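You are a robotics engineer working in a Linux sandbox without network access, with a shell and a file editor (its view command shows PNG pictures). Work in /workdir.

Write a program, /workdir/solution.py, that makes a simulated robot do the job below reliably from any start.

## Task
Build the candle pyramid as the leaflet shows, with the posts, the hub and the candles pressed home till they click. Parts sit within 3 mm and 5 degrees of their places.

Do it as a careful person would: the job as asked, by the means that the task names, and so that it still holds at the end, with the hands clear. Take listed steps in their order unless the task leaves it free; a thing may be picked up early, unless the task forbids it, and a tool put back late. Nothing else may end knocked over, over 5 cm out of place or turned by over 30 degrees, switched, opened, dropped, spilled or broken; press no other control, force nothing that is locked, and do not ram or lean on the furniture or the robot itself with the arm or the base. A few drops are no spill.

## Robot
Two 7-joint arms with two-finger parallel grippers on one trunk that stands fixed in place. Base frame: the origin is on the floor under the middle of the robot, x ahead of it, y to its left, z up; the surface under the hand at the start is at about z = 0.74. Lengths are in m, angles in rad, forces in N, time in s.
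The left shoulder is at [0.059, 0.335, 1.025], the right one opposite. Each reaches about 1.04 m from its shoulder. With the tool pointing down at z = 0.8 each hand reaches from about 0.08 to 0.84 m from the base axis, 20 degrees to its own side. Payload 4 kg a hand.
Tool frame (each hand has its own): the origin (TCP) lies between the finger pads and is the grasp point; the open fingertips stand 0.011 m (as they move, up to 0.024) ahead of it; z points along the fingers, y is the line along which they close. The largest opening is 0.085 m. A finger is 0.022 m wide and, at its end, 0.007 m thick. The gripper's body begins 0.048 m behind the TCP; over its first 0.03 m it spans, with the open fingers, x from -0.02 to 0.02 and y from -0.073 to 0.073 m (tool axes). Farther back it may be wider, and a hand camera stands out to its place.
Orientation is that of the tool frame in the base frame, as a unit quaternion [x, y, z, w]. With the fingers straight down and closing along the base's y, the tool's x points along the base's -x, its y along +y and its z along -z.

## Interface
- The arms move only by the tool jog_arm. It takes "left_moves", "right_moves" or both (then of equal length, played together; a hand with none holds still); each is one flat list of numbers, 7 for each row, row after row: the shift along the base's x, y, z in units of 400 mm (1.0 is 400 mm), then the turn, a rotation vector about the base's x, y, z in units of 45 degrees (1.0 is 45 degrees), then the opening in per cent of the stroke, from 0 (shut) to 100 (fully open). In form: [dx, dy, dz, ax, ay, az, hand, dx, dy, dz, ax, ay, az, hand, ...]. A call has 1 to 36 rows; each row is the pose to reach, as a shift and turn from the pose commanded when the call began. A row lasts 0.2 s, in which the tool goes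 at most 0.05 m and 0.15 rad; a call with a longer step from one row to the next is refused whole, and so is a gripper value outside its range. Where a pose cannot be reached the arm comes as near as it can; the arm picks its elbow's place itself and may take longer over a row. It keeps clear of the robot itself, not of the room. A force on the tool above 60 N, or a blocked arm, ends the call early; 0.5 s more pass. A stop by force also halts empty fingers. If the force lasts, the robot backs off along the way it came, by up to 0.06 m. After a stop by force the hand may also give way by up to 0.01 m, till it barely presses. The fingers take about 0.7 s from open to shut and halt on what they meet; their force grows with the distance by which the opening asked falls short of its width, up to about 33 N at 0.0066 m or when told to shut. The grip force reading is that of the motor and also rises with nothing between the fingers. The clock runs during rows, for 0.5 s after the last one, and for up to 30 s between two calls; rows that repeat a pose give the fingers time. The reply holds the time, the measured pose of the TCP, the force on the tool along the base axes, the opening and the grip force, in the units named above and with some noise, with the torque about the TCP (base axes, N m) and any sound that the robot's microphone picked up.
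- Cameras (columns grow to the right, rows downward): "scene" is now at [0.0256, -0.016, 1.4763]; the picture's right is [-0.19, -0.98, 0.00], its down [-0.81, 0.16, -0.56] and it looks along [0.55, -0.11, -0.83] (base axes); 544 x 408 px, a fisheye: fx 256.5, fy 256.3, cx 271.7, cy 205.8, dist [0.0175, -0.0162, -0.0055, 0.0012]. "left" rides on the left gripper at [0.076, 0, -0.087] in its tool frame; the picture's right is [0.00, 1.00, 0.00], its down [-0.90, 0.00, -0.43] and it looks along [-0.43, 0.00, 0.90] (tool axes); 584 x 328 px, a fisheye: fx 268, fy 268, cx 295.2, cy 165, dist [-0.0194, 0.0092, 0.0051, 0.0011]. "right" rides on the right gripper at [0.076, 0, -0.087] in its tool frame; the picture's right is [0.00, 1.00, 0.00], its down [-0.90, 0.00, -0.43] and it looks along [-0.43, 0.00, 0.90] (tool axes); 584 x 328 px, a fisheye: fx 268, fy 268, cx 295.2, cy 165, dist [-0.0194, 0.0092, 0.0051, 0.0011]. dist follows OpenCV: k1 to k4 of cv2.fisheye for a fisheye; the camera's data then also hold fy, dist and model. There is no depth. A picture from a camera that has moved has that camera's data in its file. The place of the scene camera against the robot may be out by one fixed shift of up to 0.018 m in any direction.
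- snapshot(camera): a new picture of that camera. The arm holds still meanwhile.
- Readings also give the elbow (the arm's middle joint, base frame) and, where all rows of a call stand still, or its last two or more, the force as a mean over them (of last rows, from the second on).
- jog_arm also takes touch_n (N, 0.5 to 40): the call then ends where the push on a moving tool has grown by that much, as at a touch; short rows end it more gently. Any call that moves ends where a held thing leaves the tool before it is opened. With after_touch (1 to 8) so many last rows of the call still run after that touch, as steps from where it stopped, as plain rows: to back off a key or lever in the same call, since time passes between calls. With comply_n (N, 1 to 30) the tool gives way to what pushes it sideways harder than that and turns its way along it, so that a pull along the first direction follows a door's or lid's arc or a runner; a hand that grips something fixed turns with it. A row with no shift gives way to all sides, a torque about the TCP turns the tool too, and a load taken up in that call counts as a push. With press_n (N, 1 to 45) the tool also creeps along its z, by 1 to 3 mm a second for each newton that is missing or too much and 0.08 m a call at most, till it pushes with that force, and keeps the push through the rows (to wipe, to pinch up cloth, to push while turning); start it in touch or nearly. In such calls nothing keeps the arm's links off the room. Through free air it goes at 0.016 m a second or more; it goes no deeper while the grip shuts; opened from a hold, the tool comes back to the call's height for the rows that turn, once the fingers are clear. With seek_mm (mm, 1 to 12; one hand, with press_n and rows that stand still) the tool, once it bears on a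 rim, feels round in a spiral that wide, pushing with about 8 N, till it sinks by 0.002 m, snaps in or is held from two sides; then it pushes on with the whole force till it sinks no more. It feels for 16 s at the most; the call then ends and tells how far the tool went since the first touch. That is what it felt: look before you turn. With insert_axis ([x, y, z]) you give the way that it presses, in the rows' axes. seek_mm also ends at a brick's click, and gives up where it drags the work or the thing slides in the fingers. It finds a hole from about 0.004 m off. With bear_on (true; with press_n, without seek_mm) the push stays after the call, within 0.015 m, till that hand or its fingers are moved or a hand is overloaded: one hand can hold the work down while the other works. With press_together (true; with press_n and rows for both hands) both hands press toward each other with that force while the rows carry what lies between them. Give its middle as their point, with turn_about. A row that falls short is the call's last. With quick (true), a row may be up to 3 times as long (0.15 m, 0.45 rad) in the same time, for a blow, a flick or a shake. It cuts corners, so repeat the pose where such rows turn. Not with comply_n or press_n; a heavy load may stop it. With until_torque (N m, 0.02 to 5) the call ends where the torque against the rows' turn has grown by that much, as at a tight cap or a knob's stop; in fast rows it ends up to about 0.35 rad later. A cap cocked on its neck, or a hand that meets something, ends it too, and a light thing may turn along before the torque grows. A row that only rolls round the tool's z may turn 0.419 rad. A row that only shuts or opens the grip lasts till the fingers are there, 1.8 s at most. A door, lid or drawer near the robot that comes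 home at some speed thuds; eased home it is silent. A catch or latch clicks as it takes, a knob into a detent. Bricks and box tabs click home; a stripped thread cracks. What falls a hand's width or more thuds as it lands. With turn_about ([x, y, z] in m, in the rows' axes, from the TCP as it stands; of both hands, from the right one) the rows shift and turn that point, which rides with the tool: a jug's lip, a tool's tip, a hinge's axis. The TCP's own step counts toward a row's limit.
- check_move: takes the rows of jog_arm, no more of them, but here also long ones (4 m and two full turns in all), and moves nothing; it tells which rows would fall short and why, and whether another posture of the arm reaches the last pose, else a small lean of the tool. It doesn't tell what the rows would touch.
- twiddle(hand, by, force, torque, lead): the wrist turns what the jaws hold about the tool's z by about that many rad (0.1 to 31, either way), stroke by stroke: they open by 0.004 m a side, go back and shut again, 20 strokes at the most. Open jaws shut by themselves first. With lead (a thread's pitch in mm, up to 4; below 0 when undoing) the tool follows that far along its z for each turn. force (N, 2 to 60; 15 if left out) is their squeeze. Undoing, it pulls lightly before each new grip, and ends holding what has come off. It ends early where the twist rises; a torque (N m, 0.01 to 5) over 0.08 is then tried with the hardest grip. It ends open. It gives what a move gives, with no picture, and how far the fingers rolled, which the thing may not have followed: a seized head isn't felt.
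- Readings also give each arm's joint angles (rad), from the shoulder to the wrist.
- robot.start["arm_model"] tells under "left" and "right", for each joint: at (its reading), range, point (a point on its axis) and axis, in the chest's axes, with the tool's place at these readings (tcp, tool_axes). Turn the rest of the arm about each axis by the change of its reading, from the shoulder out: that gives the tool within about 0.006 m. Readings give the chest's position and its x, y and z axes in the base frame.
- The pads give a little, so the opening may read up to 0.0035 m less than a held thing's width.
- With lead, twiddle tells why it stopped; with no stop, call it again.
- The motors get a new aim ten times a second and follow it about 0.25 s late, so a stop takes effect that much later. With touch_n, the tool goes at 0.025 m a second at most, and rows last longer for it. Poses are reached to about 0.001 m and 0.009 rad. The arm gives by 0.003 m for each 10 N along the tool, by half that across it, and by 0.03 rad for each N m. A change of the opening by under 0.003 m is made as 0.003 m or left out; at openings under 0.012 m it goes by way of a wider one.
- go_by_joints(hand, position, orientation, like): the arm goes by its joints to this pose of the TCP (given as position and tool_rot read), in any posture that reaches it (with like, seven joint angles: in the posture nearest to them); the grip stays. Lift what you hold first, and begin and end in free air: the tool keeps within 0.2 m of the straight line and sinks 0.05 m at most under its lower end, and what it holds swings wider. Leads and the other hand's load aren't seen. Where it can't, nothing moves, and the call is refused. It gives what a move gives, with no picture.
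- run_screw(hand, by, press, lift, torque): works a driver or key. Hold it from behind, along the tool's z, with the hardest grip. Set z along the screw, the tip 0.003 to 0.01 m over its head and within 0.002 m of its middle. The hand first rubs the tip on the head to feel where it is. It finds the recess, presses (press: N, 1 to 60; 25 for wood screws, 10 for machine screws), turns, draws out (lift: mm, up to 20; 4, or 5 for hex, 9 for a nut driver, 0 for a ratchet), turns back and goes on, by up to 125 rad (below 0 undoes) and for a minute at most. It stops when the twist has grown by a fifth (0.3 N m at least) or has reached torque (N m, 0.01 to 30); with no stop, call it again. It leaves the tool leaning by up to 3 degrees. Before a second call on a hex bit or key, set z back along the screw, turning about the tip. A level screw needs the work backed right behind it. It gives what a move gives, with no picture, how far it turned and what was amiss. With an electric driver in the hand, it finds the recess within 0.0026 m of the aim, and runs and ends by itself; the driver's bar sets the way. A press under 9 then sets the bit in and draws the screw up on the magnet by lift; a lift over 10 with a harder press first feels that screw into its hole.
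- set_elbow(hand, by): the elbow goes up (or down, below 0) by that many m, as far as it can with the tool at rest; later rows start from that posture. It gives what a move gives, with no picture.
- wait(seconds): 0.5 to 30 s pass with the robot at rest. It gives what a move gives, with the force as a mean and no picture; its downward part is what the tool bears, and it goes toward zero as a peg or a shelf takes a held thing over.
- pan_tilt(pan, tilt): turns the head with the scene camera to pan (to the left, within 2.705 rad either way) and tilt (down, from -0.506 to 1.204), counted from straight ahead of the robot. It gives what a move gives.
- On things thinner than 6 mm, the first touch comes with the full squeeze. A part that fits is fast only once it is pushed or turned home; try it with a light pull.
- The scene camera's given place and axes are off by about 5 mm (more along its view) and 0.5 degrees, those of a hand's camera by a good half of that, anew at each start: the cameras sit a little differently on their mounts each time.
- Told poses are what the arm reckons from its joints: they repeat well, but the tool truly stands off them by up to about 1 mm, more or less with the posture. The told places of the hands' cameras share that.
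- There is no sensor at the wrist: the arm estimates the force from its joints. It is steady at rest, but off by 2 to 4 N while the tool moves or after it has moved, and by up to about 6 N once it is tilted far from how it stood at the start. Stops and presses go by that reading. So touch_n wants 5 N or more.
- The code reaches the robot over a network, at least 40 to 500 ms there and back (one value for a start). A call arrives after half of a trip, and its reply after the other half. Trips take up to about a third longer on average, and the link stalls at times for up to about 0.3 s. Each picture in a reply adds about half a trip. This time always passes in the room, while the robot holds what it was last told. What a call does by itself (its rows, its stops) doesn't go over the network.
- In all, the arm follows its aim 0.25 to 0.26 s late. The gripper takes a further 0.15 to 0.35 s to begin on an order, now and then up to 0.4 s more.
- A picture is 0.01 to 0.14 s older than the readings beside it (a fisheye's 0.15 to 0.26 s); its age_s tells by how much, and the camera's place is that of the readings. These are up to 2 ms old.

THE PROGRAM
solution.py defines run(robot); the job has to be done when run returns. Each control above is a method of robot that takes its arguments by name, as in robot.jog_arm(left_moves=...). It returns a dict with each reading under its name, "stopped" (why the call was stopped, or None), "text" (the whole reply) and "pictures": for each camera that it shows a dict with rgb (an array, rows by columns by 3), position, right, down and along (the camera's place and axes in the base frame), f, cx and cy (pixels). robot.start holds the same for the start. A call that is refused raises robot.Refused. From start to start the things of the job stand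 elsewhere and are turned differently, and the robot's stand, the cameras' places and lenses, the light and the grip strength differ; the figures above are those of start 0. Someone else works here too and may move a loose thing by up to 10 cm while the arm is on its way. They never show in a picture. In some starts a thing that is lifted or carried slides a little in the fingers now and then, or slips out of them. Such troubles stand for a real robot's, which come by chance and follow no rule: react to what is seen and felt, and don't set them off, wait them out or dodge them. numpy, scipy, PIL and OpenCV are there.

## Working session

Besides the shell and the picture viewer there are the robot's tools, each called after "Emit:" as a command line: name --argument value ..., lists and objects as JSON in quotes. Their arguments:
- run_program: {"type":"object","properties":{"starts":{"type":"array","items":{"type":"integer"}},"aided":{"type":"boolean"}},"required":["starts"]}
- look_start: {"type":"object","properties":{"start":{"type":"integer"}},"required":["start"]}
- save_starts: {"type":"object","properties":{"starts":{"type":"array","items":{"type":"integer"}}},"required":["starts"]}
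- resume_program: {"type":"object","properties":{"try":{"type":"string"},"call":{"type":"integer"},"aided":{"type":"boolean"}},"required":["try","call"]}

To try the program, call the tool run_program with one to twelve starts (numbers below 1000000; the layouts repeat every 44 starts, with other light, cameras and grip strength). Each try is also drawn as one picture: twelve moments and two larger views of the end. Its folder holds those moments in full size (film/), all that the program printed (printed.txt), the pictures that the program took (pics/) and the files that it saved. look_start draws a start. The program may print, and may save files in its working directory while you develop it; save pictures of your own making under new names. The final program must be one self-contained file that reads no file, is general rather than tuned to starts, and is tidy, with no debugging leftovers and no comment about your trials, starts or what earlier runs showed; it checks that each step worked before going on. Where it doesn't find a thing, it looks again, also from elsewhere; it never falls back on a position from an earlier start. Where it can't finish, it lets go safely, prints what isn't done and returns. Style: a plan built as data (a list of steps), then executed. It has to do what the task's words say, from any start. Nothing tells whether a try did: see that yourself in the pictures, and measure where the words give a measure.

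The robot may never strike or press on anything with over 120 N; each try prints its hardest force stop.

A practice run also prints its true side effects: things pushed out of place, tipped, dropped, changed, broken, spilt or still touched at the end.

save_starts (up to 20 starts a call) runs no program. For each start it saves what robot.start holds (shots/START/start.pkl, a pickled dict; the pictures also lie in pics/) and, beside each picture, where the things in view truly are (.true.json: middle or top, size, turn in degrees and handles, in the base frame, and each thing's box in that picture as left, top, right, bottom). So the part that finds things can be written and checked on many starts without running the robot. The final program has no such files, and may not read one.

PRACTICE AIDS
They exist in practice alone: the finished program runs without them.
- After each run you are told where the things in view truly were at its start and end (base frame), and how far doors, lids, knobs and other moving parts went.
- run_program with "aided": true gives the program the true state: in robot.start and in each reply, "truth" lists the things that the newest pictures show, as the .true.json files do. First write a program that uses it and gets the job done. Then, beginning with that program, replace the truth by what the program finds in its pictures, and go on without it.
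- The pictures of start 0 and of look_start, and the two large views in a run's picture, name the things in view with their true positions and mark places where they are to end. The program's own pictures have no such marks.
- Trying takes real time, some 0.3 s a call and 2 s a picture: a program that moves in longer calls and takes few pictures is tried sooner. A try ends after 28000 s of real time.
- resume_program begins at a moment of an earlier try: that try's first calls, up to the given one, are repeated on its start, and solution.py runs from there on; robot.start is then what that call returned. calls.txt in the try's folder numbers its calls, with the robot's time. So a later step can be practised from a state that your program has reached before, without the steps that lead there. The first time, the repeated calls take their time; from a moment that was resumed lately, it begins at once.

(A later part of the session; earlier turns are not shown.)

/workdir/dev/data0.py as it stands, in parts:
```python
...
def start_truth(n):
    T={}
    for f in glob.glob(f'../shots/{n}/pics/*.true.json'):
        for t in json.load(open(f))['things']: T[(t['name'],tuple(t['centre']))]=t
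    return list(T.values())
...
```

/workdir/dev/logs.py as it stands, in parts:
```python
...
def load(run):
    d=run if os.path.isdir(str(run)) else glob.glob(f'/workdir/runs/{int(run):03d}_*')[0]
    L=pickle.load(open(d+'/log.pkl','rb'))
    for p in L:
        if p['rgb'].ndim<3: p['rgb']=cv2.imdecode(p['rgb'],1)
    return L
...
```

Emit:
run_program --starts '[0,1]' --aided true

```text
start 0: the program ran to its end; ended at 52 s after 30 calls; force stops 0; side effects: none; picture: runs/012_start0/film.png
truly, at the start (base frame, m): pyramid base middle [0.598, -0.113, 0.759], turned -82.0 degrees; stage spindle middle [0.772, 0.177, 0.841], turned -163.0 degrees; snowman middle [0.412, 0.009, 0.771], turned -18.0 degrees; fir tree middle [0.424, 0.243, 0.77], turned 26.0 degrees; fir tree middle [0.382, 0.122, 0.77], turned -101.0 degrees; cross beam middle [0.351, -0.116, 0.746], turned 88.0 degrees; wooden vane middle [0.411, -0.267, 0.759], turned 114.0 degrees; wooden vane middle [0.391, -0.516, 0.747], turned -86.0 degrees; wooden vane middle [0.423, -0.4, 0.764], turned 0.0 degrees; wooden vane middle [0.48, -0.531, 0.747], turned -70.0 degrees; wooden vane middle [0.618, -0.307, 0.747], turned -131.0 degrees; wooden vane middle [0.683, -0.462, 0.747], turned -140.0 degrees; turned post middle [0.61, 0.27, 0.827], turned -90.0 degrees; turned post middle [0.61, 0.215, 0.827], turned -90.0 degrees; vane hub middle [0.513, 0.103, 0.758], turned 173.0 degrees; red candle middle [0.498, 0.35, 0.781], turned -94.0 degrees
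truly, at the end (base frame, m): pyramid base middle [0.598, -0.113, 0.759], turned -82.0 degrees; stage spindle middle [0.772, 0.177, 0.841], turned -163.0 degrees; snowman middle [0.412, 0.009, 0.771], turned -18.0 degrees; fir tree middle [0.424, 0.243, 0.77], turned 26.0 degrees; fir tree middle [0.382, 0.122, 0.77], turned -101.0 degrees; cross beam middle [0.351, -0.116, 0.746], turned 88.0 degrees; wooden vane middle [0.411, -0.267, 0.759], turned 114.0 degrees; wooden vane middle [0.391, -0.516, 0.747], turned -86.0 degrees; wooden vane middle [0.423, -0.4, 0.764], turned 0.0 degrees; wooden vane middle [0.48, -0.531, 0.747], turned -70.0 degrees; wooden vane middle [0.618, -0.307, 0.747], turned -131.0 degrees; wooden vane middle [0.683, -0.462, 0.747], turned -140.0 degrees; turned post middle [0.61, 0.27, 0.827], turned -90.0 degrees; turned post middle [0.61, 0.215, 0.827], turned -90.0 degrees; vane hub middle [0.513, 0.103, 0.758], turned 173.0 degrees; red candle middle [0.498, 0.35, 0.781], turned -94.0 degrees
 [300.8 459.7 763.7] err [ 0.6 -0.1  8.7][-0. -0. -0.] w 0.00 F [-2.6 -0.1  0.6] {'touch_n': 6} stopped in row 8 (left hand): the force on the tool changed by as much as was asked; the commanded pose now lies on the row's line, as far along as the tool got stopped in row 8 (left hand): the force on the tool changed by as much as was asked; the commanded pose now lies on the row's line, as far along as the tool got
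[39]    mv l 6 [300.6 459.6 763.6] err [-0.2 -0.1 -0.1][ 0.6 -0.3 -0.1] w 0.00 F [-2.7 -0.8 24.1] {'press_n': 25, 'insert_axis': [0, 0, -1]} 
[41]    mv l 2 [300.3 459.6 763.9] err [-0.3  0.   0.3][-0.2 -0.1 -0. ] w 19.90 F [0.2 0.7 0.9]  
[42]    mv l 3 [299.7 459.4 815.5] err [-0.6 -0.2 -8.4][-0.2  0.6  0.1] w 19.90 F [ 0.3 -0.1 -0.1]  
time: 42.4
left_position: [0.2997, 0.4594, 0.8155]
left_tool_rot: [-0.003, 1.0, 0.0, 0.0]
left_ft_force: [0.3, -0.1, -0.1]
left_moment: [-0.05, 0.32, -0.17]
left_opening: 0.0199
left_finger_force: 0.0
left_joint angles: [-1.321, 0.74, -1.199, 2.354, 1.063, 0.803, 2.477]
left_elbow: [0.12, 0.6029, 1.34]
right_position: [0.5106, -0.1862, 1.0365]
right_tool_rot: [-0.001, 1.0, 0.0, 0.0]
right_ft_force: [0.6, 0.0, 0.7]
right_moment: [-0.06, -0.05, 0.04]
right_opening: 0.0851
right_finger_force: 0.0
right_joint angles: [-0.206, 0.545, -0.878, 1.354, 0.414, 1.431, 2.487]
right_elbow: [0.2682, -0.381, 1.3867]
left joints allow a turn about the tool's z of: [0.873, -6.283]
chest position: [0.0001, -0.0003, 1.0247]
chest axes: [[1.0, 0.0, 0.0], [0.0, 1.0, 0.0], [0.0, 0.0, 1.0]]
head pan, tilt: [-0.194, 0.977]
[0.3 0.5 0.8]
[45]    mv l 3 [300.1 460.  818.6] err [0.4 0.8 0.1][0. 0. 0.] w 19.90 F [-0.6 -0.6 -0.2]  
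[47]    mv l 5 [300.3 459.6 774.9] err [ 0.3 -0.4 -0.1][ 0.3 -0.  -0.2] w 0.00 F [0.4 0.3 2.9]  
[49]    mv l 11 [299.9 460.2 763.7] err [-0.4  0.6  8.8][ 0. -0. -0.] w 0.00 F [0.1 0.2 0.3] {'touch_n': 6} stopped in row 9 (left hand): the force on the tool changed by as much as was asked; the commanded pose now lies on the row's line, as far along as the tool got stopped in row 9 (left hand): the force on the tool changed by as much as was asked; the commanded pose now lies on the row's line, as far along as the tool got
[51]    mv l 6 [299.8 460.2 763.6] err [-0.1  0.  -0.1][ 0.1 -0.2 -0. ] w 0.00 F [-1.7  0.7 14.8] {'press_n': 15, 'comply_n': 2, 'insert_axis': [0, 0, -1]} 
[52]    mv l 3 [299.3 459.2 819.2] err [-0.5 -1.  -4.4][0.  0.2 0.1] w 0.00 F [-1.1  0.3  0.1]  
wall 1798857725.3395703 1798857768.4175065

start 1: the program ran to its end; ended at 55 s after 30 calls; force stops 0; side effects: none; picture: runs/012_start1/film.png
truly, at the start (base frame, m): pyramid base middle [0.565, 0.023, 0.759], turned 85.0 degrees; stage spindle middle [0.752, 0.274, 0.841], turned 83.0 degrees; snowman middle [0.403, 0.352, 0.771], turned -52.0 degrees; fir tree middle [0.65, 0.493, 0.77], turned -100.0 degrees; fir tree middle [0.424, 0.175, 0.77], turned -20.0 degrees; cross beam middle [0.373, 0.021, 0.746], turned -78.0 degrees; wooden vane middle [0.424, -0.121, 0.764], turned 0.0 degrees; wooden vane middle [0.414, -0.252, 0.76], turned 43.0 degrees; wooden vane middle [0.473, -0.347, 0.747], turned -172.0 degrees; wooden vane middle [0.628, -0.127, 0.747], turned -17.0 degrees; wooden vane middle [0.571, -0.19, 0.764], turned 0.0 degrees; wooden vane middle [0.662, -0.237, 0.747], turned 67.0 degrees; turned post middle [0.578, 0.378, 0.827], turned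 -83.0 degrees; turned post middle [0.585, 0.324, 0.827], turned -83.0 degrees; vane hub middle [0.459, 0.251, 0.758], turned -97.0 degrees; red candle middle [0.494, 0.502, 0.781], turned -91.0 degrees
truly, at the end (base frame, m): pyramid base middle [0.565, 0.023, 0.759], turned 85.0 degrees; stage spindle middle [0.752, 0.274, 0.841], turned 83.0 degrees; snowman middle [0.403, 0.352, 0.771], turned -52.0 degrees; fir tree middle [0.65, 0.493, 0.77], turned -100.0 degrees; fir tree middle [0.424, 0.175, 0.77], turned -20.0 degrees; cross beam middle [0.373, 0.021, 0.746], turned -78.0 degrees; wooden vane middle [0.424, -0.121, 0.764], turned 0.0 degrees; wooden vane middle [0.414, -0.252, 0.76], turned 43.0 degrees; wooden vane middle [0.473, -0.347, 0.747], turned -172.0 degrees; wooden vane middle [0.628, -0.127, 0.747], turned -17.0 degrees; wooden vane middle [0.571, -0.19, 0.764], turned 0.0 degrees; wooden vane middle [0.662, -0.237, 0.747], turned 67.0 degrees; turned post middle [0.578, 0.378, 0.827], turned -83.0 degrees; turned post middle [0.585, 0.324, 0.827], turned -83.0 degrees; vane hub middle [0.459, 0.251, 0.758], turned -97.0 degrees; red candle middle [0.494, 0.502, 0.781], turned -91.0 degrees
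00.2 460.3 763.9] err [0.5 0.3 8.8][ 0.  -0.   0.1] w 0.00 F [-0.6 -0.5  0.6] {'touch_n': 6} stopped in row 8 (left hand): the force on the tool changed by as much as was asked; the commanded pose now lies on the row's line, as far along as the tool got stopped in row 8 (left hand): the force on the tool changed by as much as was asked; the commanded pose now lies on the row's line, as far along as the tool got
[41]    mv l 6 [300.  460.3 763.7] err [-0.2  0.  -0.2][ 0.1 -0.6 -0.1] w 0.00 F [-2.8 -0.4 24.2] {'press_n': 25, 'insert_axis': [0, 0, -1]} 
[43]    mv l 2 [300.  460.2 764. ] err [ 0.  -0.1  0.3][-0.1 -0.1 -0. ] w 20.10 F [-0.5  0.3  2.4]  
[44]    mv l 3 [300.4 460.2 815.7] err [ 0.4  0.  -8.3][0.1 0.8 0. ] w 20.10 F [-0.6  0.1  0.4]  
time: 44.2
left_position: [0.3004, 0.4602, 0.8157]
left_tool_rot: [0.001, 1.0, 0.002, -0.002]
left_ft_force: [-0.6, 0.1, 0.4]
left_moment: [-0.11, -0.06, -0.03]
left_opening: 0.0201
left_finger_force: 0.0
left_joint angles: [0.017, 0.426, 0.665, 2.395, -0.581, 0.475, -2.007]
left_elbow: [0.2381, 0.3339, 1.406]
right_position: [0.5293, -0.1252, 1.0092]
right_tool_rot: [0.0, 1.0, 0.0, 0.0]
right_ft_force: [1.7, -0.4, 0.3]
right_moment: [0.03, 0.25, 0.02]
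right_opening: 0.0852
right_finger_force: 0.0
right_joint angles: [0.105, 0.572, -0.541, 1.279, 0.29, 1.368, 2.508]
right_elbow: [0.284, -0.3132, 1.3799]
left joints allow a turn about the tool's z of: [6.283, -1.745]
chest position: [0.0, 0.0, 1.0248]
chest axes: [[1.0, 0.0, 0.0], [0.0, 1.0, 0.0], [0.0, 0.0, 1.0]]
head pan, tilt: [0.138, 0.904]
[0.3 0.5 0.8]
[47]    mv l 3 [300.  460.1 818.6] err [-0.4  0.1  0.2][0. 0. 0.] w 20.10 F [-0.7  0.5  0.8]  
[49]    mv l 5 [300.1 460.1 775.2] err [0.1 0.1 0.2][ 0.3  0.  -0.1] w 0.00 F [-0.4  0.2 -0.2]  
[52]    mv l 11 [299.7 460.1 763.9] err [-0.4  0.   8.7][ 0. -0.  0.] w 0.00 F [ 0.2 -0.7  0. ] {'touch_n': 6} stopped in row 9 (left hand): the force on the tool changed by as much as was asked; the commanded pose now lies on the row's line, as far along as the tool got stopped in row 9 (left hand): the force on the tool changed by as much as was asked; the commanded pose now lies on the row's line, as far along as the tool got
[53]    mv l 6 [299.5 460.1 763.8] err [-0.2  0.  -0.1][-0.  -0.3 -0. ] w 0.00 F [-1.9 -0.5 14.9] {'press_n': 15, 'comply_n': 2, 'insert_axis': [0, 0, -1]} 
[55]    mv l 3 [300.  459.9 819.2] err [ 0.5 -0.2 -4.6][-0.1 -0.   0.1] w 0.00 F [-0.5 -0.5 -0.2]  
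wall 1798857729.3033056 1798857772.7341983
```

```bash
cd /workdir; cut -c1-210 runs/012*/printed.txt; tail -1 runs/013*/printed.txt
```

```text
[3]    mv l 10 [299.4 460.  999.9] err [-0.6  0.  -0.1][-0.1  0.2 -0.1] w 0.00 F [-0.8 -2.1 -0.2]  
[5]    mv l 7 [300.4 459.4 800.1] err [ 0.4 -0.6  0.1][ 0.3 -0.2 -0.1] w 0.00 F [-1.  -0.5  1.1]  
[10]    mv l 26 [300.6 459.4 763.9] err [ 0.2  0.  13.8][-0.  -0.1 -0. ] w 0.00 F [-0.7 -0.6  1.9] {'touch_n': 6} stopped in row 22 (left hand): the force on the tool changed by as much as was asked; the comman
[12]    mv l 6 [300.5 459.4 763.7] err [-0.1  0.  -0.2][ 0.1 -0.3 -0.1] w 0.00 F [-4.1 -2.2 25.1] {'press_n': 25, 'insert_axis': [0, 0, -1]} 
time: 11.8
left_position: [0.3005, 0.4594, 0.7637]
left_tool_rot: [0.002, 1.0, 0.004, 0.006]
left_ft_force: [-4.1, -2.2, 25.1]
left_mean force: [-3.87, -1.99, 22.66]
left_moment: [-0.24, -0.17, 0.16]
left_opening: 0.0
left_finger_force: 26.4
left_joint angles: [-1.211, 0.878, -1.052, 2.409, 1.377, 0.75, 2.217]
left_elbow: [0.1651, 0.633, 1.298]
right_position: [0.5102, -0.1866, 1.0366]
right_tool_rot: [-0.001, 1.0, 0.0, 0.0]
right_ft_force: [-0.7, 0.5, 0.3]
right_mean force: [-0.75, 0.48, 0.27]
right_moment: [-0.15, -0.06, 0.08]
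right_opening: 0.0851
right_finger_force: 0.0
right_joint angles: [-0.206, 0.545, -0.878, 1.354, 0.414, 1.431, 2.487]
right_elbow: [0.2678, -0.381, 1.3869]
left joints allow a turn about the tool's z of: [0.873, -6.283]
chest position: [-0.0002, -0.0007, 1.0247]
chest axes: [[1.0, 0.0, 0.0003], [0.0, 1.0, 0.0004], [-0.0003, -0.0004, 1.0]]
head pan, tilt: [-0.194, 0.977]
[13]    mv l 2 [300.5 459.4 763.7] err [0. 0. 0.][0. 0. 0.] w 0.00 F [-4.  -2.  25.1]  
[14]    mv l 3 [300.5 459.4 763.8] err [ 0.   0.  -2.9][-0.1  0.2  0. ] w 0.00 F [-2.5 -0.5 16.2]  
[15]    mv l 3 [300.6 459.5 763.8] err [ 0.1  0.1 -3. ][-0.1  0.  -0. ] w 0.00 F [-1.6 -2.2  7.9]  
[16]    mv l 3 [300.2 460.7 773. ] err [ 0.2  0.7 -2. ][-0.2  0.2  0.2] w 0.00 F [ 0.7  0.5 -0.2]  
[18]    mv l 11 [299.9 460.  763.7] err [-0.3 -0.7 10.7][-0.  0. -0.] w 0.00 F [ 0.6 -0.3  1. ] {'touch_n': 6} stopped in row 7 (left hand): the force on the tool changed by as much as was asked; the commanded 
[20]    mv l 6 [299.8 459.9 763.6] err [-0.1 -0.1 -0.1][ 0.3 -0.5  0. ] w 0.00 F [-2.3 -0.5 24.6] {'press_n': 25, 'insert_axis': [0, 0, -1]} 
[21]    mv l 3 [299.3 460.5 815. ] err [-0.5  0.6 -8.6][-0.2  0.5  0.1] w 0.00 F [0.  0.3 1.7]  
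[22]    mv l 3 [299.5 460.2 814.9] err [ 0.2 -0.3 -0.1][-0.1  0.1 -0.1] w 0.00 F [-0.3  0.4  1.6]  
[24]    mv l 3 [300.  460.1 818.1] err [ 0.5 -0.1  0.2][ 0.  -0.1  0.1] w 0.00 F [ 1.  -0.4  1.5]  
[25]    mv l 5 [299.7 459.8 775.3] err [-0.3 -0.2  0.3][ 0.2  0.2 -0.3] w 0.00 F [-0.4  1.1  0.3]  
[28]    mv l 11 [300.1 460.8 763.7] err [0.4 1.  8.4][ 0.  -0.   0.1] w 0.00 F [-0.8  1.6  0.5] {'touch_n': 6} stopped in row 9 (left hand): the force on the tool changed by as much as was asked; the commanded 
[29]    mv l 6 [299.8 460.7 763.5] err [-0.3 -0.1 -0.2][ 0.2 -0.8 -0. ] w 0.00 F [-4.   3.7 26.3] {'press_n': 25, 'insert_axis': [0, 0, -1]} 
[32]    mv l 2 [299.8 460.5 763.9] err [ 0.  -0.2  0.4][-0.1 -0.1 -0. ] w 19.90 F [-0.6  1.3  3.1]  
[33]    mv l 5 [299.8 460.3 764. ] err [ 0.  -0.2 -7.9][0.  0.5 0. ] w 19.90 F [-1.2  1.9  4.2]  
[34]    mv l 3 [299.9 460.5 766. ] err [ 0.1  0.2 -1. ][-0.3  0.1 -0. ] w 19.90 F [-0.2  0.5  0. ]  
[35]    mv l 3 [300.2 459.8 775. ] err [ 0.2 -0.2  0. ][-0.1 -0.1  0.3] w 0.00 F [ 0.3 -0.1 -1.5]  
[38]    mv l 11 [300.8 459.7 763.7] err [ 0.6 -0.1  8.7][-0. -0. -0.] w 0.00 F [-2.6 -0.1  0.6] {'touch_n': 6} stopped in row 8 (left hand): the force on the tool changed by as much as was asked; the commanded 
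[39]    mv l 6 [300.6 459.6 763.6] err [-0.2 -0.1 -0.1][ 0.6 -0.3 -0.1] w 0.00 F [-2.7 -0.8 24.1] {'press_n': 25, 'insert_axis': [0, 0, -1]} 
[41]    mv l 2 [300.3 459.6 763.9] err [-0.3  0.   0.3][-0.2 -0.1 -0. ] w 19.90 F [0.2 0.7 0.9]  
[42]    mv l 3 [299.7 459.4 815.5] err [-0.6 -0.2 -8.4][-0.2  0.6  0.1] w 19.90 F [ 0.3 -0.1 -0.1]  
time: 42.4
left_position: [0.2997, 0.4594, 0.8155]
left_tool_rot: [-0.003, 1.0, 0.0, 0.0]
left_ft_force: [0.3, -0.1, -0.1]
left_moment: [-0.05, 0.32, -0.17]
left_opening: 0.0199
left_finger_force: 0.0
left_joint angles: [-1.321, 0.74, -1.199, 2.354, 1.063, 0.803, 2.477]
left_elbow: [0.12, 0.6029, 1.34]
right_position: [0.5106, -0.1862, 1.0365]
right_tool_rot: [-0.001, 1.0, 0.0, 0.0]
right_ft_force: [0.6, 0.0, 0.7]
right_moment: [-0.06, -0.05, 0.04]
right_opening: 0.0851
right_finger_force: 0.0
right_joint angles: [-0.206, 0.545, -0.878, 1.354, 0.414, 1.431, 2.487]
right_elbow: [0.2682, -0.381, 1.3867]
left joints allow a turn about the tool's z of: [0.873, -6.283]
chest position: [0.0001, -0.0003, 1.0247]
chest axes: [[1.0, 0.0, 0.0], [0.0, 1.0, 0.0], [0.0, 0.0, 1.0]]
head pan, tilt: [-0.194, 0.977]
[0.3 0.5 0.8]
[45]    mv l 3 [300.1 460.  818.6] err [0.4 0.8 0.1][0. 0. 0.] w 19.90 F [-0.6 -0.6 -0.2]  
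[47]    mv l 5 [300.3 459.6 774.9] err [ 0.3 -0.4 -0.1][ 0.3 -0.  -0.2] w 0.00 F [0.4 0.3 2.9]  
[49]    mv l 11 [299.9 460.2 763.7] err [-0.4  0.6  8.8][ 0. -0. -0.] w 0.00 F [0.1 0.2 0.3] {'touch_n': 6} stopped in row 9 (left hand): the force on the tool changed by as much as was asked; the commanded pos
[51]    mv l 6 [299.8 460.2 763.6] err [-0.1  0.  -0.1][ 0.1 -0.2 -0. ] w 0.00 F [-1.7  0.7 14.8] {'press_n': 15, 'comply_n': 2, 'insert_axis': [0, 0, -1]} 
[52]    mv l 3 [299.3 459.2 819.2] err [-0.5 -1.  -4.4][0.  0.2 0.1] w 0.00 F [-1.1  0.3  0.1]  
wall 1798857725.3395703 1798857768.4175065
[2]    mv l 7 [ 300.  460. 1000.] err [0. 0. 0.][-0.2 -0.1 -0.1] w 0.00 F [-0.4  0.4 -1.4]  
[4]    mv l 7 [299.8 459.5 799.8] err [-0.2 -0.5 -0.2][ 0.3  0.  -0.1] w 0.00 F [ 0.1  0.3 -0.6]  
[9]    mv l 26 [300.1 460.2 763.9] err [ 0.3  0.7 14.1][ 0. -0.  0.] w 0.00 F [-0.5  0.7 -0.1] {'touch_n': 6} stopped in row 21 (left hand): the force on the tool changed by as much as was asked; the commanded 
[11]    mv l 6 [299.8 460.2 763.7] err [-0.3  0.  -0.2][ 0.1 -0.7 -0. ] w 0.00 F [-4.  -0.1 26.4] {'press_n': 25, 'insert_axis': [0, 0, -1]} 
time: 11.1
left_position: [0.2998, 0.4602, 0.7637]
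left_tool_rot: [0.001, 1.0, 0.004, 0.006]
left_ft_force: [-4.0, -0.1, 26.4]
left_mean force: [-3.59, -0.14, 22.72]
left_moment: [-0.27, -0.16, 0.11]
left_opening: 0.0
left_finger_force: 24.1
left_joint angles: [-0.293, 0.559, 0.279, 2.443, -0.803, 0.206, -1.817]
left_elbow: [0.273, 0.4, 1.381]
right_position: [0.5289, -0.1256, 1.0095]
right_tool_rot: [0.0, 1.0, 0.0, 0.001]
right_ft_force: [1.7, 0.9, 0.5]
right_mean force: [1.72, 0.87, 0.59]
right_moment: [-0.2, 0.33, 0.01]
right_opening: 0.0852
right_finger_force: 0.0
right_joint angles: [0.105, 0.571, -0.541, 1.279, 0.29, 1.367, 2.508]
right_elbow: [0.284, -0.313, 1.381]
left joints allow a turn about the tool's z of: [6.283, -1.745]
chest position: [-0.0003, -0.0004, 1.0248]
chest axes: [[1.0, 0.0, 0.0004], [0.0, 1.0, 0.0004], [-0.0004, -0.0004, 1.0]]
head pan, tilt: [0.138, 0.904]
[12]    mv l 2 [299.8 460.2 763.7] err [0. 0. 0.][0. 0. 0.] w 0.00 F [-3.9 -0.1 26.2]  
[14]    mv l 3 [299.9 460.2 763.7] err [ 0.1  0.  -3. ][-0.1  0.2  0. ] w 0.00 F [-2.9  0.1 17.8]  
[15]    mv l 3 [300.  460.2 763.8] err [ 0.1  0.  -2.9][0.  0.2 0. ] w 0.00 F [-1.8  0.1  8.8]  
[16]    mv l 3 [300.1 460.2 772. ] err [ 0.1  0.2 -3. ][-0.2  0.1 -0.1] w 0.00 F [-0.2 -0.1 -0.9]  
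[18]    mv l 11 [300.  459.7 763.9] err [-0.1 -0.5 11.9][-0.  0. -0.] w 0.00 F [-1.5  1.1  0.4] {'touch_n': 6} stopped in row 6 (left hand): the force on the tool changed by as much as was asked; the commanded 
[20]    mv l 6 [299.7 459.7 763.7] err [-0.3  0.  -0.2][ 0.1 -0.6  0. ] w 0.00 F [-4.   1.2 23.9] {'press_n': 25, 'insert_axis': [0, 0, -1]} 
[22]    mv l 3 [300.2 459.8 814.9] err [ 0.5  0.1 -8.8][-0.1  0.5 -0. ] w 0.00 F [-0.1  1.2 -0.6]  
[23]    mv l 3 [300.2 459.7 815.2] err [ 0.  -0.1  0.3][ 0.   0.2 -0. ] w 0.00 F [-0.2  1.  -0.7]  
[24]    mv l 3 [300.1 459.5 818.3] err [-0.1 -0.2  0.1][-0.  -0.1  0. ] w 0.00 F [-0.6  1.5 -0.8]  
[26]    mv l 5 [299.9 460.2 774.9] err [-0.1  0.2 -0.1][-0.2  0.2  0.3] w 0.00 F [-1.3  1.2  0.2]  
[28]    mv l 11 [300.2 460.2 763.8] err [0.3 0.  8.9][-0.   0.1 -0. ] w 0.00 F [-1.7  0.1  0.9] {'touch_n': 6} stopped in row 8 (left hand): the force on the tool changed by as much as was asked; the commanded 
[30]    mv l 6 [299.9 460.2 763.6] err [-0.3  0.  -0.2][ 0.1 -0.8  0.1] w 0.00 F [-3.9 -0.1 24. ] {'press_n': 25, 'insert_axis': [0, 0, -1]} 
[32]    mv l 2 [299.8 460.1 763.9] err [-0.1 -0.1  0.3][0. 0. 0.] w 20.10 F [-1.2 -0.6 -0.3]  
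[34]    mv l 5 [299.9 460.2 764. ] err [ 0.1  0.1 -7.9][-0.   0.5 -0.1] w 20.10 F [-1.7 -1.3  3.4]  
[35]    mv l 3 [299.8 460.4 766.2] err [-0.1  0.2 -0.8][-0.1 -0.  -0. ] w 20.10 F [-0.8 -0.4 -0.1]  
[36]    mv l 3 [299.7 460.  775.1] err [-0.3  0.   0.1][ 0.1  0.1 -0.1] w 0.00 F [-1.3  0.7 -1.4]  
[39]    mv l 11 [300.2 460.3 763.9] err [0.5 0.3 8.8][ 0.  -0.   0.1] w 0.00 F [-0.6 -0.5  0.6] {'touch_n': 6} stopped in row 8 (left hand): the force on the tool changed by as much as was asked; the commanded 
[41]    mv l 6 [300.  460.3 763.7] err [-0.2  0.  -0.2][ 0.1 -0.6 -0.1] w 0.00 F [-2.8 -0.4 24.2] {'press_n': 25, 'insert_axis': [0, 0, -1]} 
[43]    mv l 2 [300.  460.2 764. ] err [ 0.  -0.1  0.3][-0.1 -0.1 -0. ] w 20.10 F [-0.5  0.3  2.4]  
[44]    mv l 3 [300.4 460.2 815.7] err [ 0.4  0.  -8.3][0.1 0.8 0. ] w 20.10 F [-0.6  0.1  0.4]  
time: 44.2
left_position: [0.3004, 0.4602, 0.8157]
left_tool_rot: [0.001, 1.0, 0.002, -0.002]
left_ft_force: [-0.6, 0.1, 0.4]
left_moment: [-0.11, -0.06, -0.03]
left_opening: 0.0201
left_finger_force: 0.0
left_joint angles: [0.017, 0.426, 0.665, 2.395, -0.581, 0.475, -2.007]
left_elbow: [0.2381, 0.3339, 1.406]
right_position: [0.5293, -0.1252, 1.0092]
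right_tool_rot: [0.0, 1.0, 0.0, 0.0]
right_ft_force: [1.7, -0.4, 0.3]
right_moment: [0.03, 0.25, 0.02]
right_opening: 0.0852
right_finger_force: 0.0
right_joint angles: [0.105, 0.572, -0.541, 1.279, 0.29, 1.368, 2.508]
right_elbow: [0.284, -0.3132, 1.3799]
left joints allow a turn about the tool's z of: [6.283, -1.745]
chest position: [0.0, 0.0, 1.0248]
chest axes: [[1.0, 0.0, 0.0], [0.0, 1.0, 0.0], [0.0, 0.0, 1.0]]
head pan, tilt: [0.138, 0.904]
[0.3 0.5 0.8]
[47]    mv l 3 [300.  460.1 818.6] err [-0.4  0.1  0.2][0. 0. 0.] w 20.10 F [-0.7  0.5  0.8]  
[49]    mv l 5 [300.1 460.1 775.2] err [0.1 0.1 0.2][ 0.3  0.  -0.1] w 0.00 F [-0.4  0.2 -0.2]  
[52]    mv l 11 [299.7 460.1 763.9] err [-0.4  0.   8.7][ 0. -0.  0.] w 0.00 F [ 0.2 -0.7  0. ] {'touch_n': 6} stopped in row 9 (left hand): the force on the tool changed by as much as was asked; the commanded 
[53]    mv l 6 [299.5 460.1 763.8] err [-0.2  0.  -0.1][-0.  -0.3 -0. ] w 0.00 F [-1.9 -0.5 14.9] {'press_n': 15, 'comply_n': 2, 'insert_axis': [0, 0, -1]} 
[55]    mv l 3 [300.  459.9 819.2] err [ 0.5 -0.2 -4.6][-0.1 -0.   0.1] w 0.00 F [-0.5 -0.5 -0.2]  
wall 1798857729.3033056 1798857772.7341983tail: cannot open 'runs/013*/printed.txt' for reading: No such file or directory
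```

```bash
cd /workdir/dev; cat > t22.py <<'E'
from data0 import *
import pickle
class R: pass
for n in range(20):
    s=pickle.load(open(f'../shots/{n}/start.pkl','rb')); T=start_truth(n)
    b=[t for t in T if t['name']=='pyramid base'][0]
    print(n,'chest',np.round(s['chest position'],3),'L',np.round(s['left_joint angles'],1),np.round(s['left_position'],2),'R',np.round(s['right_joint angles'],1),np.round(s['right_position'],2),'base',b['centre'][:2],len(T))
P=np.array([t['centre'] for n in range(20) for t in start_truth(n)]); print(P.min(0),P.max(0))
for n in range(20): print(n,[(t['centre'],t['yaw'],t['tilt']) for t in start_truth(n) if 'vane' in t['name'] and 'hub' not in t['name'] and not (30<t['tilt']<34 and t['centre'][2]<.749) and not(t['tilt']<3 and abs(t['centre'][2]-.764)<.0011)])
E
python3 t22.py
```

```text
0 chest [ 0.   -0.    1.02] L [-0.2  0.4 -0.6  1.5  0.2  1.4  2.7] [0.48 0.25 1.04] R [-0.2  0.5 -0.9  1.4  0.4  1.4  2.5] [ 0.51 -0.19  1.04] base [0.598, -0.113] 16
1 chest [0.   0.   1.02] L [ 0.3  0.4  0.7  1.6 -0.3  1.2 -2.7] [0.49 0.41 0.99] R [ 0.1  0.6 -0.5  1.3  0.3  1.4  2.5] [ 0.53 -0.13  1.01] base [0.565, 0.023] 16
2 chest [ 0.   -0.    1.02] L [ 0.6  0.7  1.2  1.4 -0.6  1.4 -2.5] [0.54 0.38 1.  ] R [ 0.3  0.6 -0.4  1.2  0.2  1.4  2.5] [ 0.54 -0.08  1.01] base [0.61, -0.04] 16
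3 chest [0.   0.   1.02] L [ 2.4 -0.8  1.4  1.5  0.8  1.7  2.2] [0.47 0.27 1.08] R [ 0.1  0.6 -0.6  1.3  0.3  1.3  2.5] [ 0.53 -0.12  1.  ] base [0.597, -0.1] 16
4 chest [ 0.   -0.    1.02] L [ 0.5  0.5  0.9  1.5 -0.4  1.4 -2.7] [0.51 0.36 1.02] R [ 0.7  0.3 -0.1  1.5  0.   1.3  2.4] [ 0.37 -0.03  1.04] base [0.533, 0.008] 16
5 chest [-0.   -0.    1.02] L [-0.1  0.3 -0.6  1.5  0.2  1.4  2.6] [0.43 0.17 1.08] R [-0.4  0.6 -1.1  1.4  0.5  1.5  2.4] [ 0.5  -0.22  1.04] base [0.628, -0.135] 16
6 chest [-0.   -0.    1.02] L [ 0.5  0.5  1.2  1.5 -0.4  1.5 -2.5] [0.48 0.44 1.06] R [ 0.7  0.3 -0.1  1.5  0.   1.3  2.4] [ 0.37 -0.03  1.04] base [0.598, 0.063] 16
7 chest [0.   0.   1.02] L [-0.2  0.6 -0.9  1.4  0.4  1.4  2.5] [0.51 0.19 1.02] R [-0.5  0.5 -1.2  1.4  0.5  1.5  2.5] [ 0.48 -0.25  1.07] base [0.517, -0.131] 16
8 chest [-0.   -0.    1.02] L [-0.3  0.6 -0.9  1.5  0.4  1.3  2.5] [0.5  0.22 1.  ] R [-0.   0.3 -0.7  1.5  0.2  1.4  2.5] [ 0.44 -0.14  1.06] base [0.616, -0.092] 16
9 chest [0.   0.   1.02] L [-0.6  0.6 -1.   1.4  0.5  1.4  2.7] [0.53 0.34 1.01] R [ 0.3  0.4 -0.4  1.4  0.2  1.4  2.5] [ 0.45 -0.09  1.05] base [0.652, 0.023] 16
10 chest [-0.   -0.    1.02] L [ 0.7  0.5  1.1  1.4 -0.4  1.5 -2.7] [0.51 0.33 1.06] R [-0.2  0.6 -0.8  1.4  0.4  1.3  2.5] [ 0.51 -0.18  0.99] base [0.56, -0.04] 16
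11 chest [-0.   -0.    1.02] L [ 0.4  0.4  0.7  1.5 -0.3  1.3 -2.8] [0.51 0.36 1.03] R [-0.   0.6 -0.7  1.3  0.4  1.4  2.5] [ 0.52 -0.14  1.02] base [0.645, 0.012] 16
12 chest [-0.    0.    1.02] L [-0.5  0.5 -1.   1.6  0.4  1.4  2.6] [0.47 0.26 1.03] R [-0.2  0.6 -0.9  1.5  0.5  1.3  2.4] [ 0.51 -0.19  0.99] base [0.64, 0.015] 16
13 chest [0.   0.   1.02] L [ 0.6  0.4  1.2  1.5 -0.4  1.5 -2.5] [0.46 0.42 1.06] R [ 0.6  0.3 -0.2  1.4  0.1  1.4  2.4] [ 0.37 -0.05  1.08] base [0.487, 0.02] 16
14 chest [-0.   -0.    1.02] L [-0.1  0.4 -0.5  1.5  0.2  1.3  2.8] [0.49 0.24 1.02] R [-0.5  0.5 -1.   1.5  0.5  1.4  2.5] [ 0.49 -0.24  1.02] base [0.673, -0.099] 16
15 chest [0.   0.   1.02] L [ 0.6  0.4  1.1  1.4 -0.4  1.5 -2.7] [0.5  0.38 1.07] R [-0.   0.4 -0.7  1.4  0.2  1.4  2.4] [ 0.44 -0.13  1.07] base [0.7, 0.02] 16
16 chest [ 0.   -0.    1.02] L [ 0.6  0.5  1.2  1.6 -0.4  1.4 -2.5] [0.47 0.41 1.03] R [ 0.2  0.6 -0.6  1.2  0.3  1.4  2.5] [ 0.53 -0.1   1.02] base [0.51, 0.01] 16
17 chest [-0.    0.    1.02] L [ 0.3  0.6  0.8  1.3 -0.4  1.4 -2.7] [0.57 0.39 0.99] R [ 0.1  0.6 -0.6  1.3  0.3  1.3  2.5] [ 0.53 -0.12  0.99] base [0.656, 0.022] 16
18 chest [ 0.   -0.    1.02] L [-0.   0.5 -0.6  1.4  0.3  1.3  2.5] [0.52 0.16 1.  ] R [-0.5  0.6 -1.1  1.5  0.5  1.4  2.4] [ 0.49 -0.23  1.01] base [0.654, -0.143] 16
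19 chest [ 0.   -0.    1.02] L [-0.1  0.3 -0.7  1.5  0.2  1.5  2.5] [0.43 0.16 1.09] R [-0.4  0.6 -1.1  1.4  0.5  1.5  2.5] [ 0.5  -0.22  1.06] base [0.542, -0.146] 16
[ 0.28 -0.57  0.75] [0.95 0.5  0.84]
0 [([0.411, -0.267, 0.759], 114.0, 18)]
1 [([0.414, -0.252, 0.76], 43.0, 18)]
2 []
3 [([0.414, -0.221, 0.752], 169.0, 8)]
4 [([0.541, -0.171, 0.753], 89.0, 11)]
5 [([0.618, -0.308, 0.751], -40.0, 77)]
6 []
7 []
8 []
9 []
10 []
11 [([0.662, -0.14, 0.751], -50.0, 167)]
12 []
13 []
14 []
15 [([0.587, -0.323, 0.752], 111.0, 9), ([0.69, -0.326, 0.76], 27.0, 19)]
16 [([0.277, -0.259, 0.751], 80.0, 77)]
17 [([0.444, -0.157, 0.753], -100.0, 10)]
18 [([0.515, -0.373, 0.758], 121.0, 22)]
19 [([0.331, -0.54, 0.752], 12.0, 9)]
```

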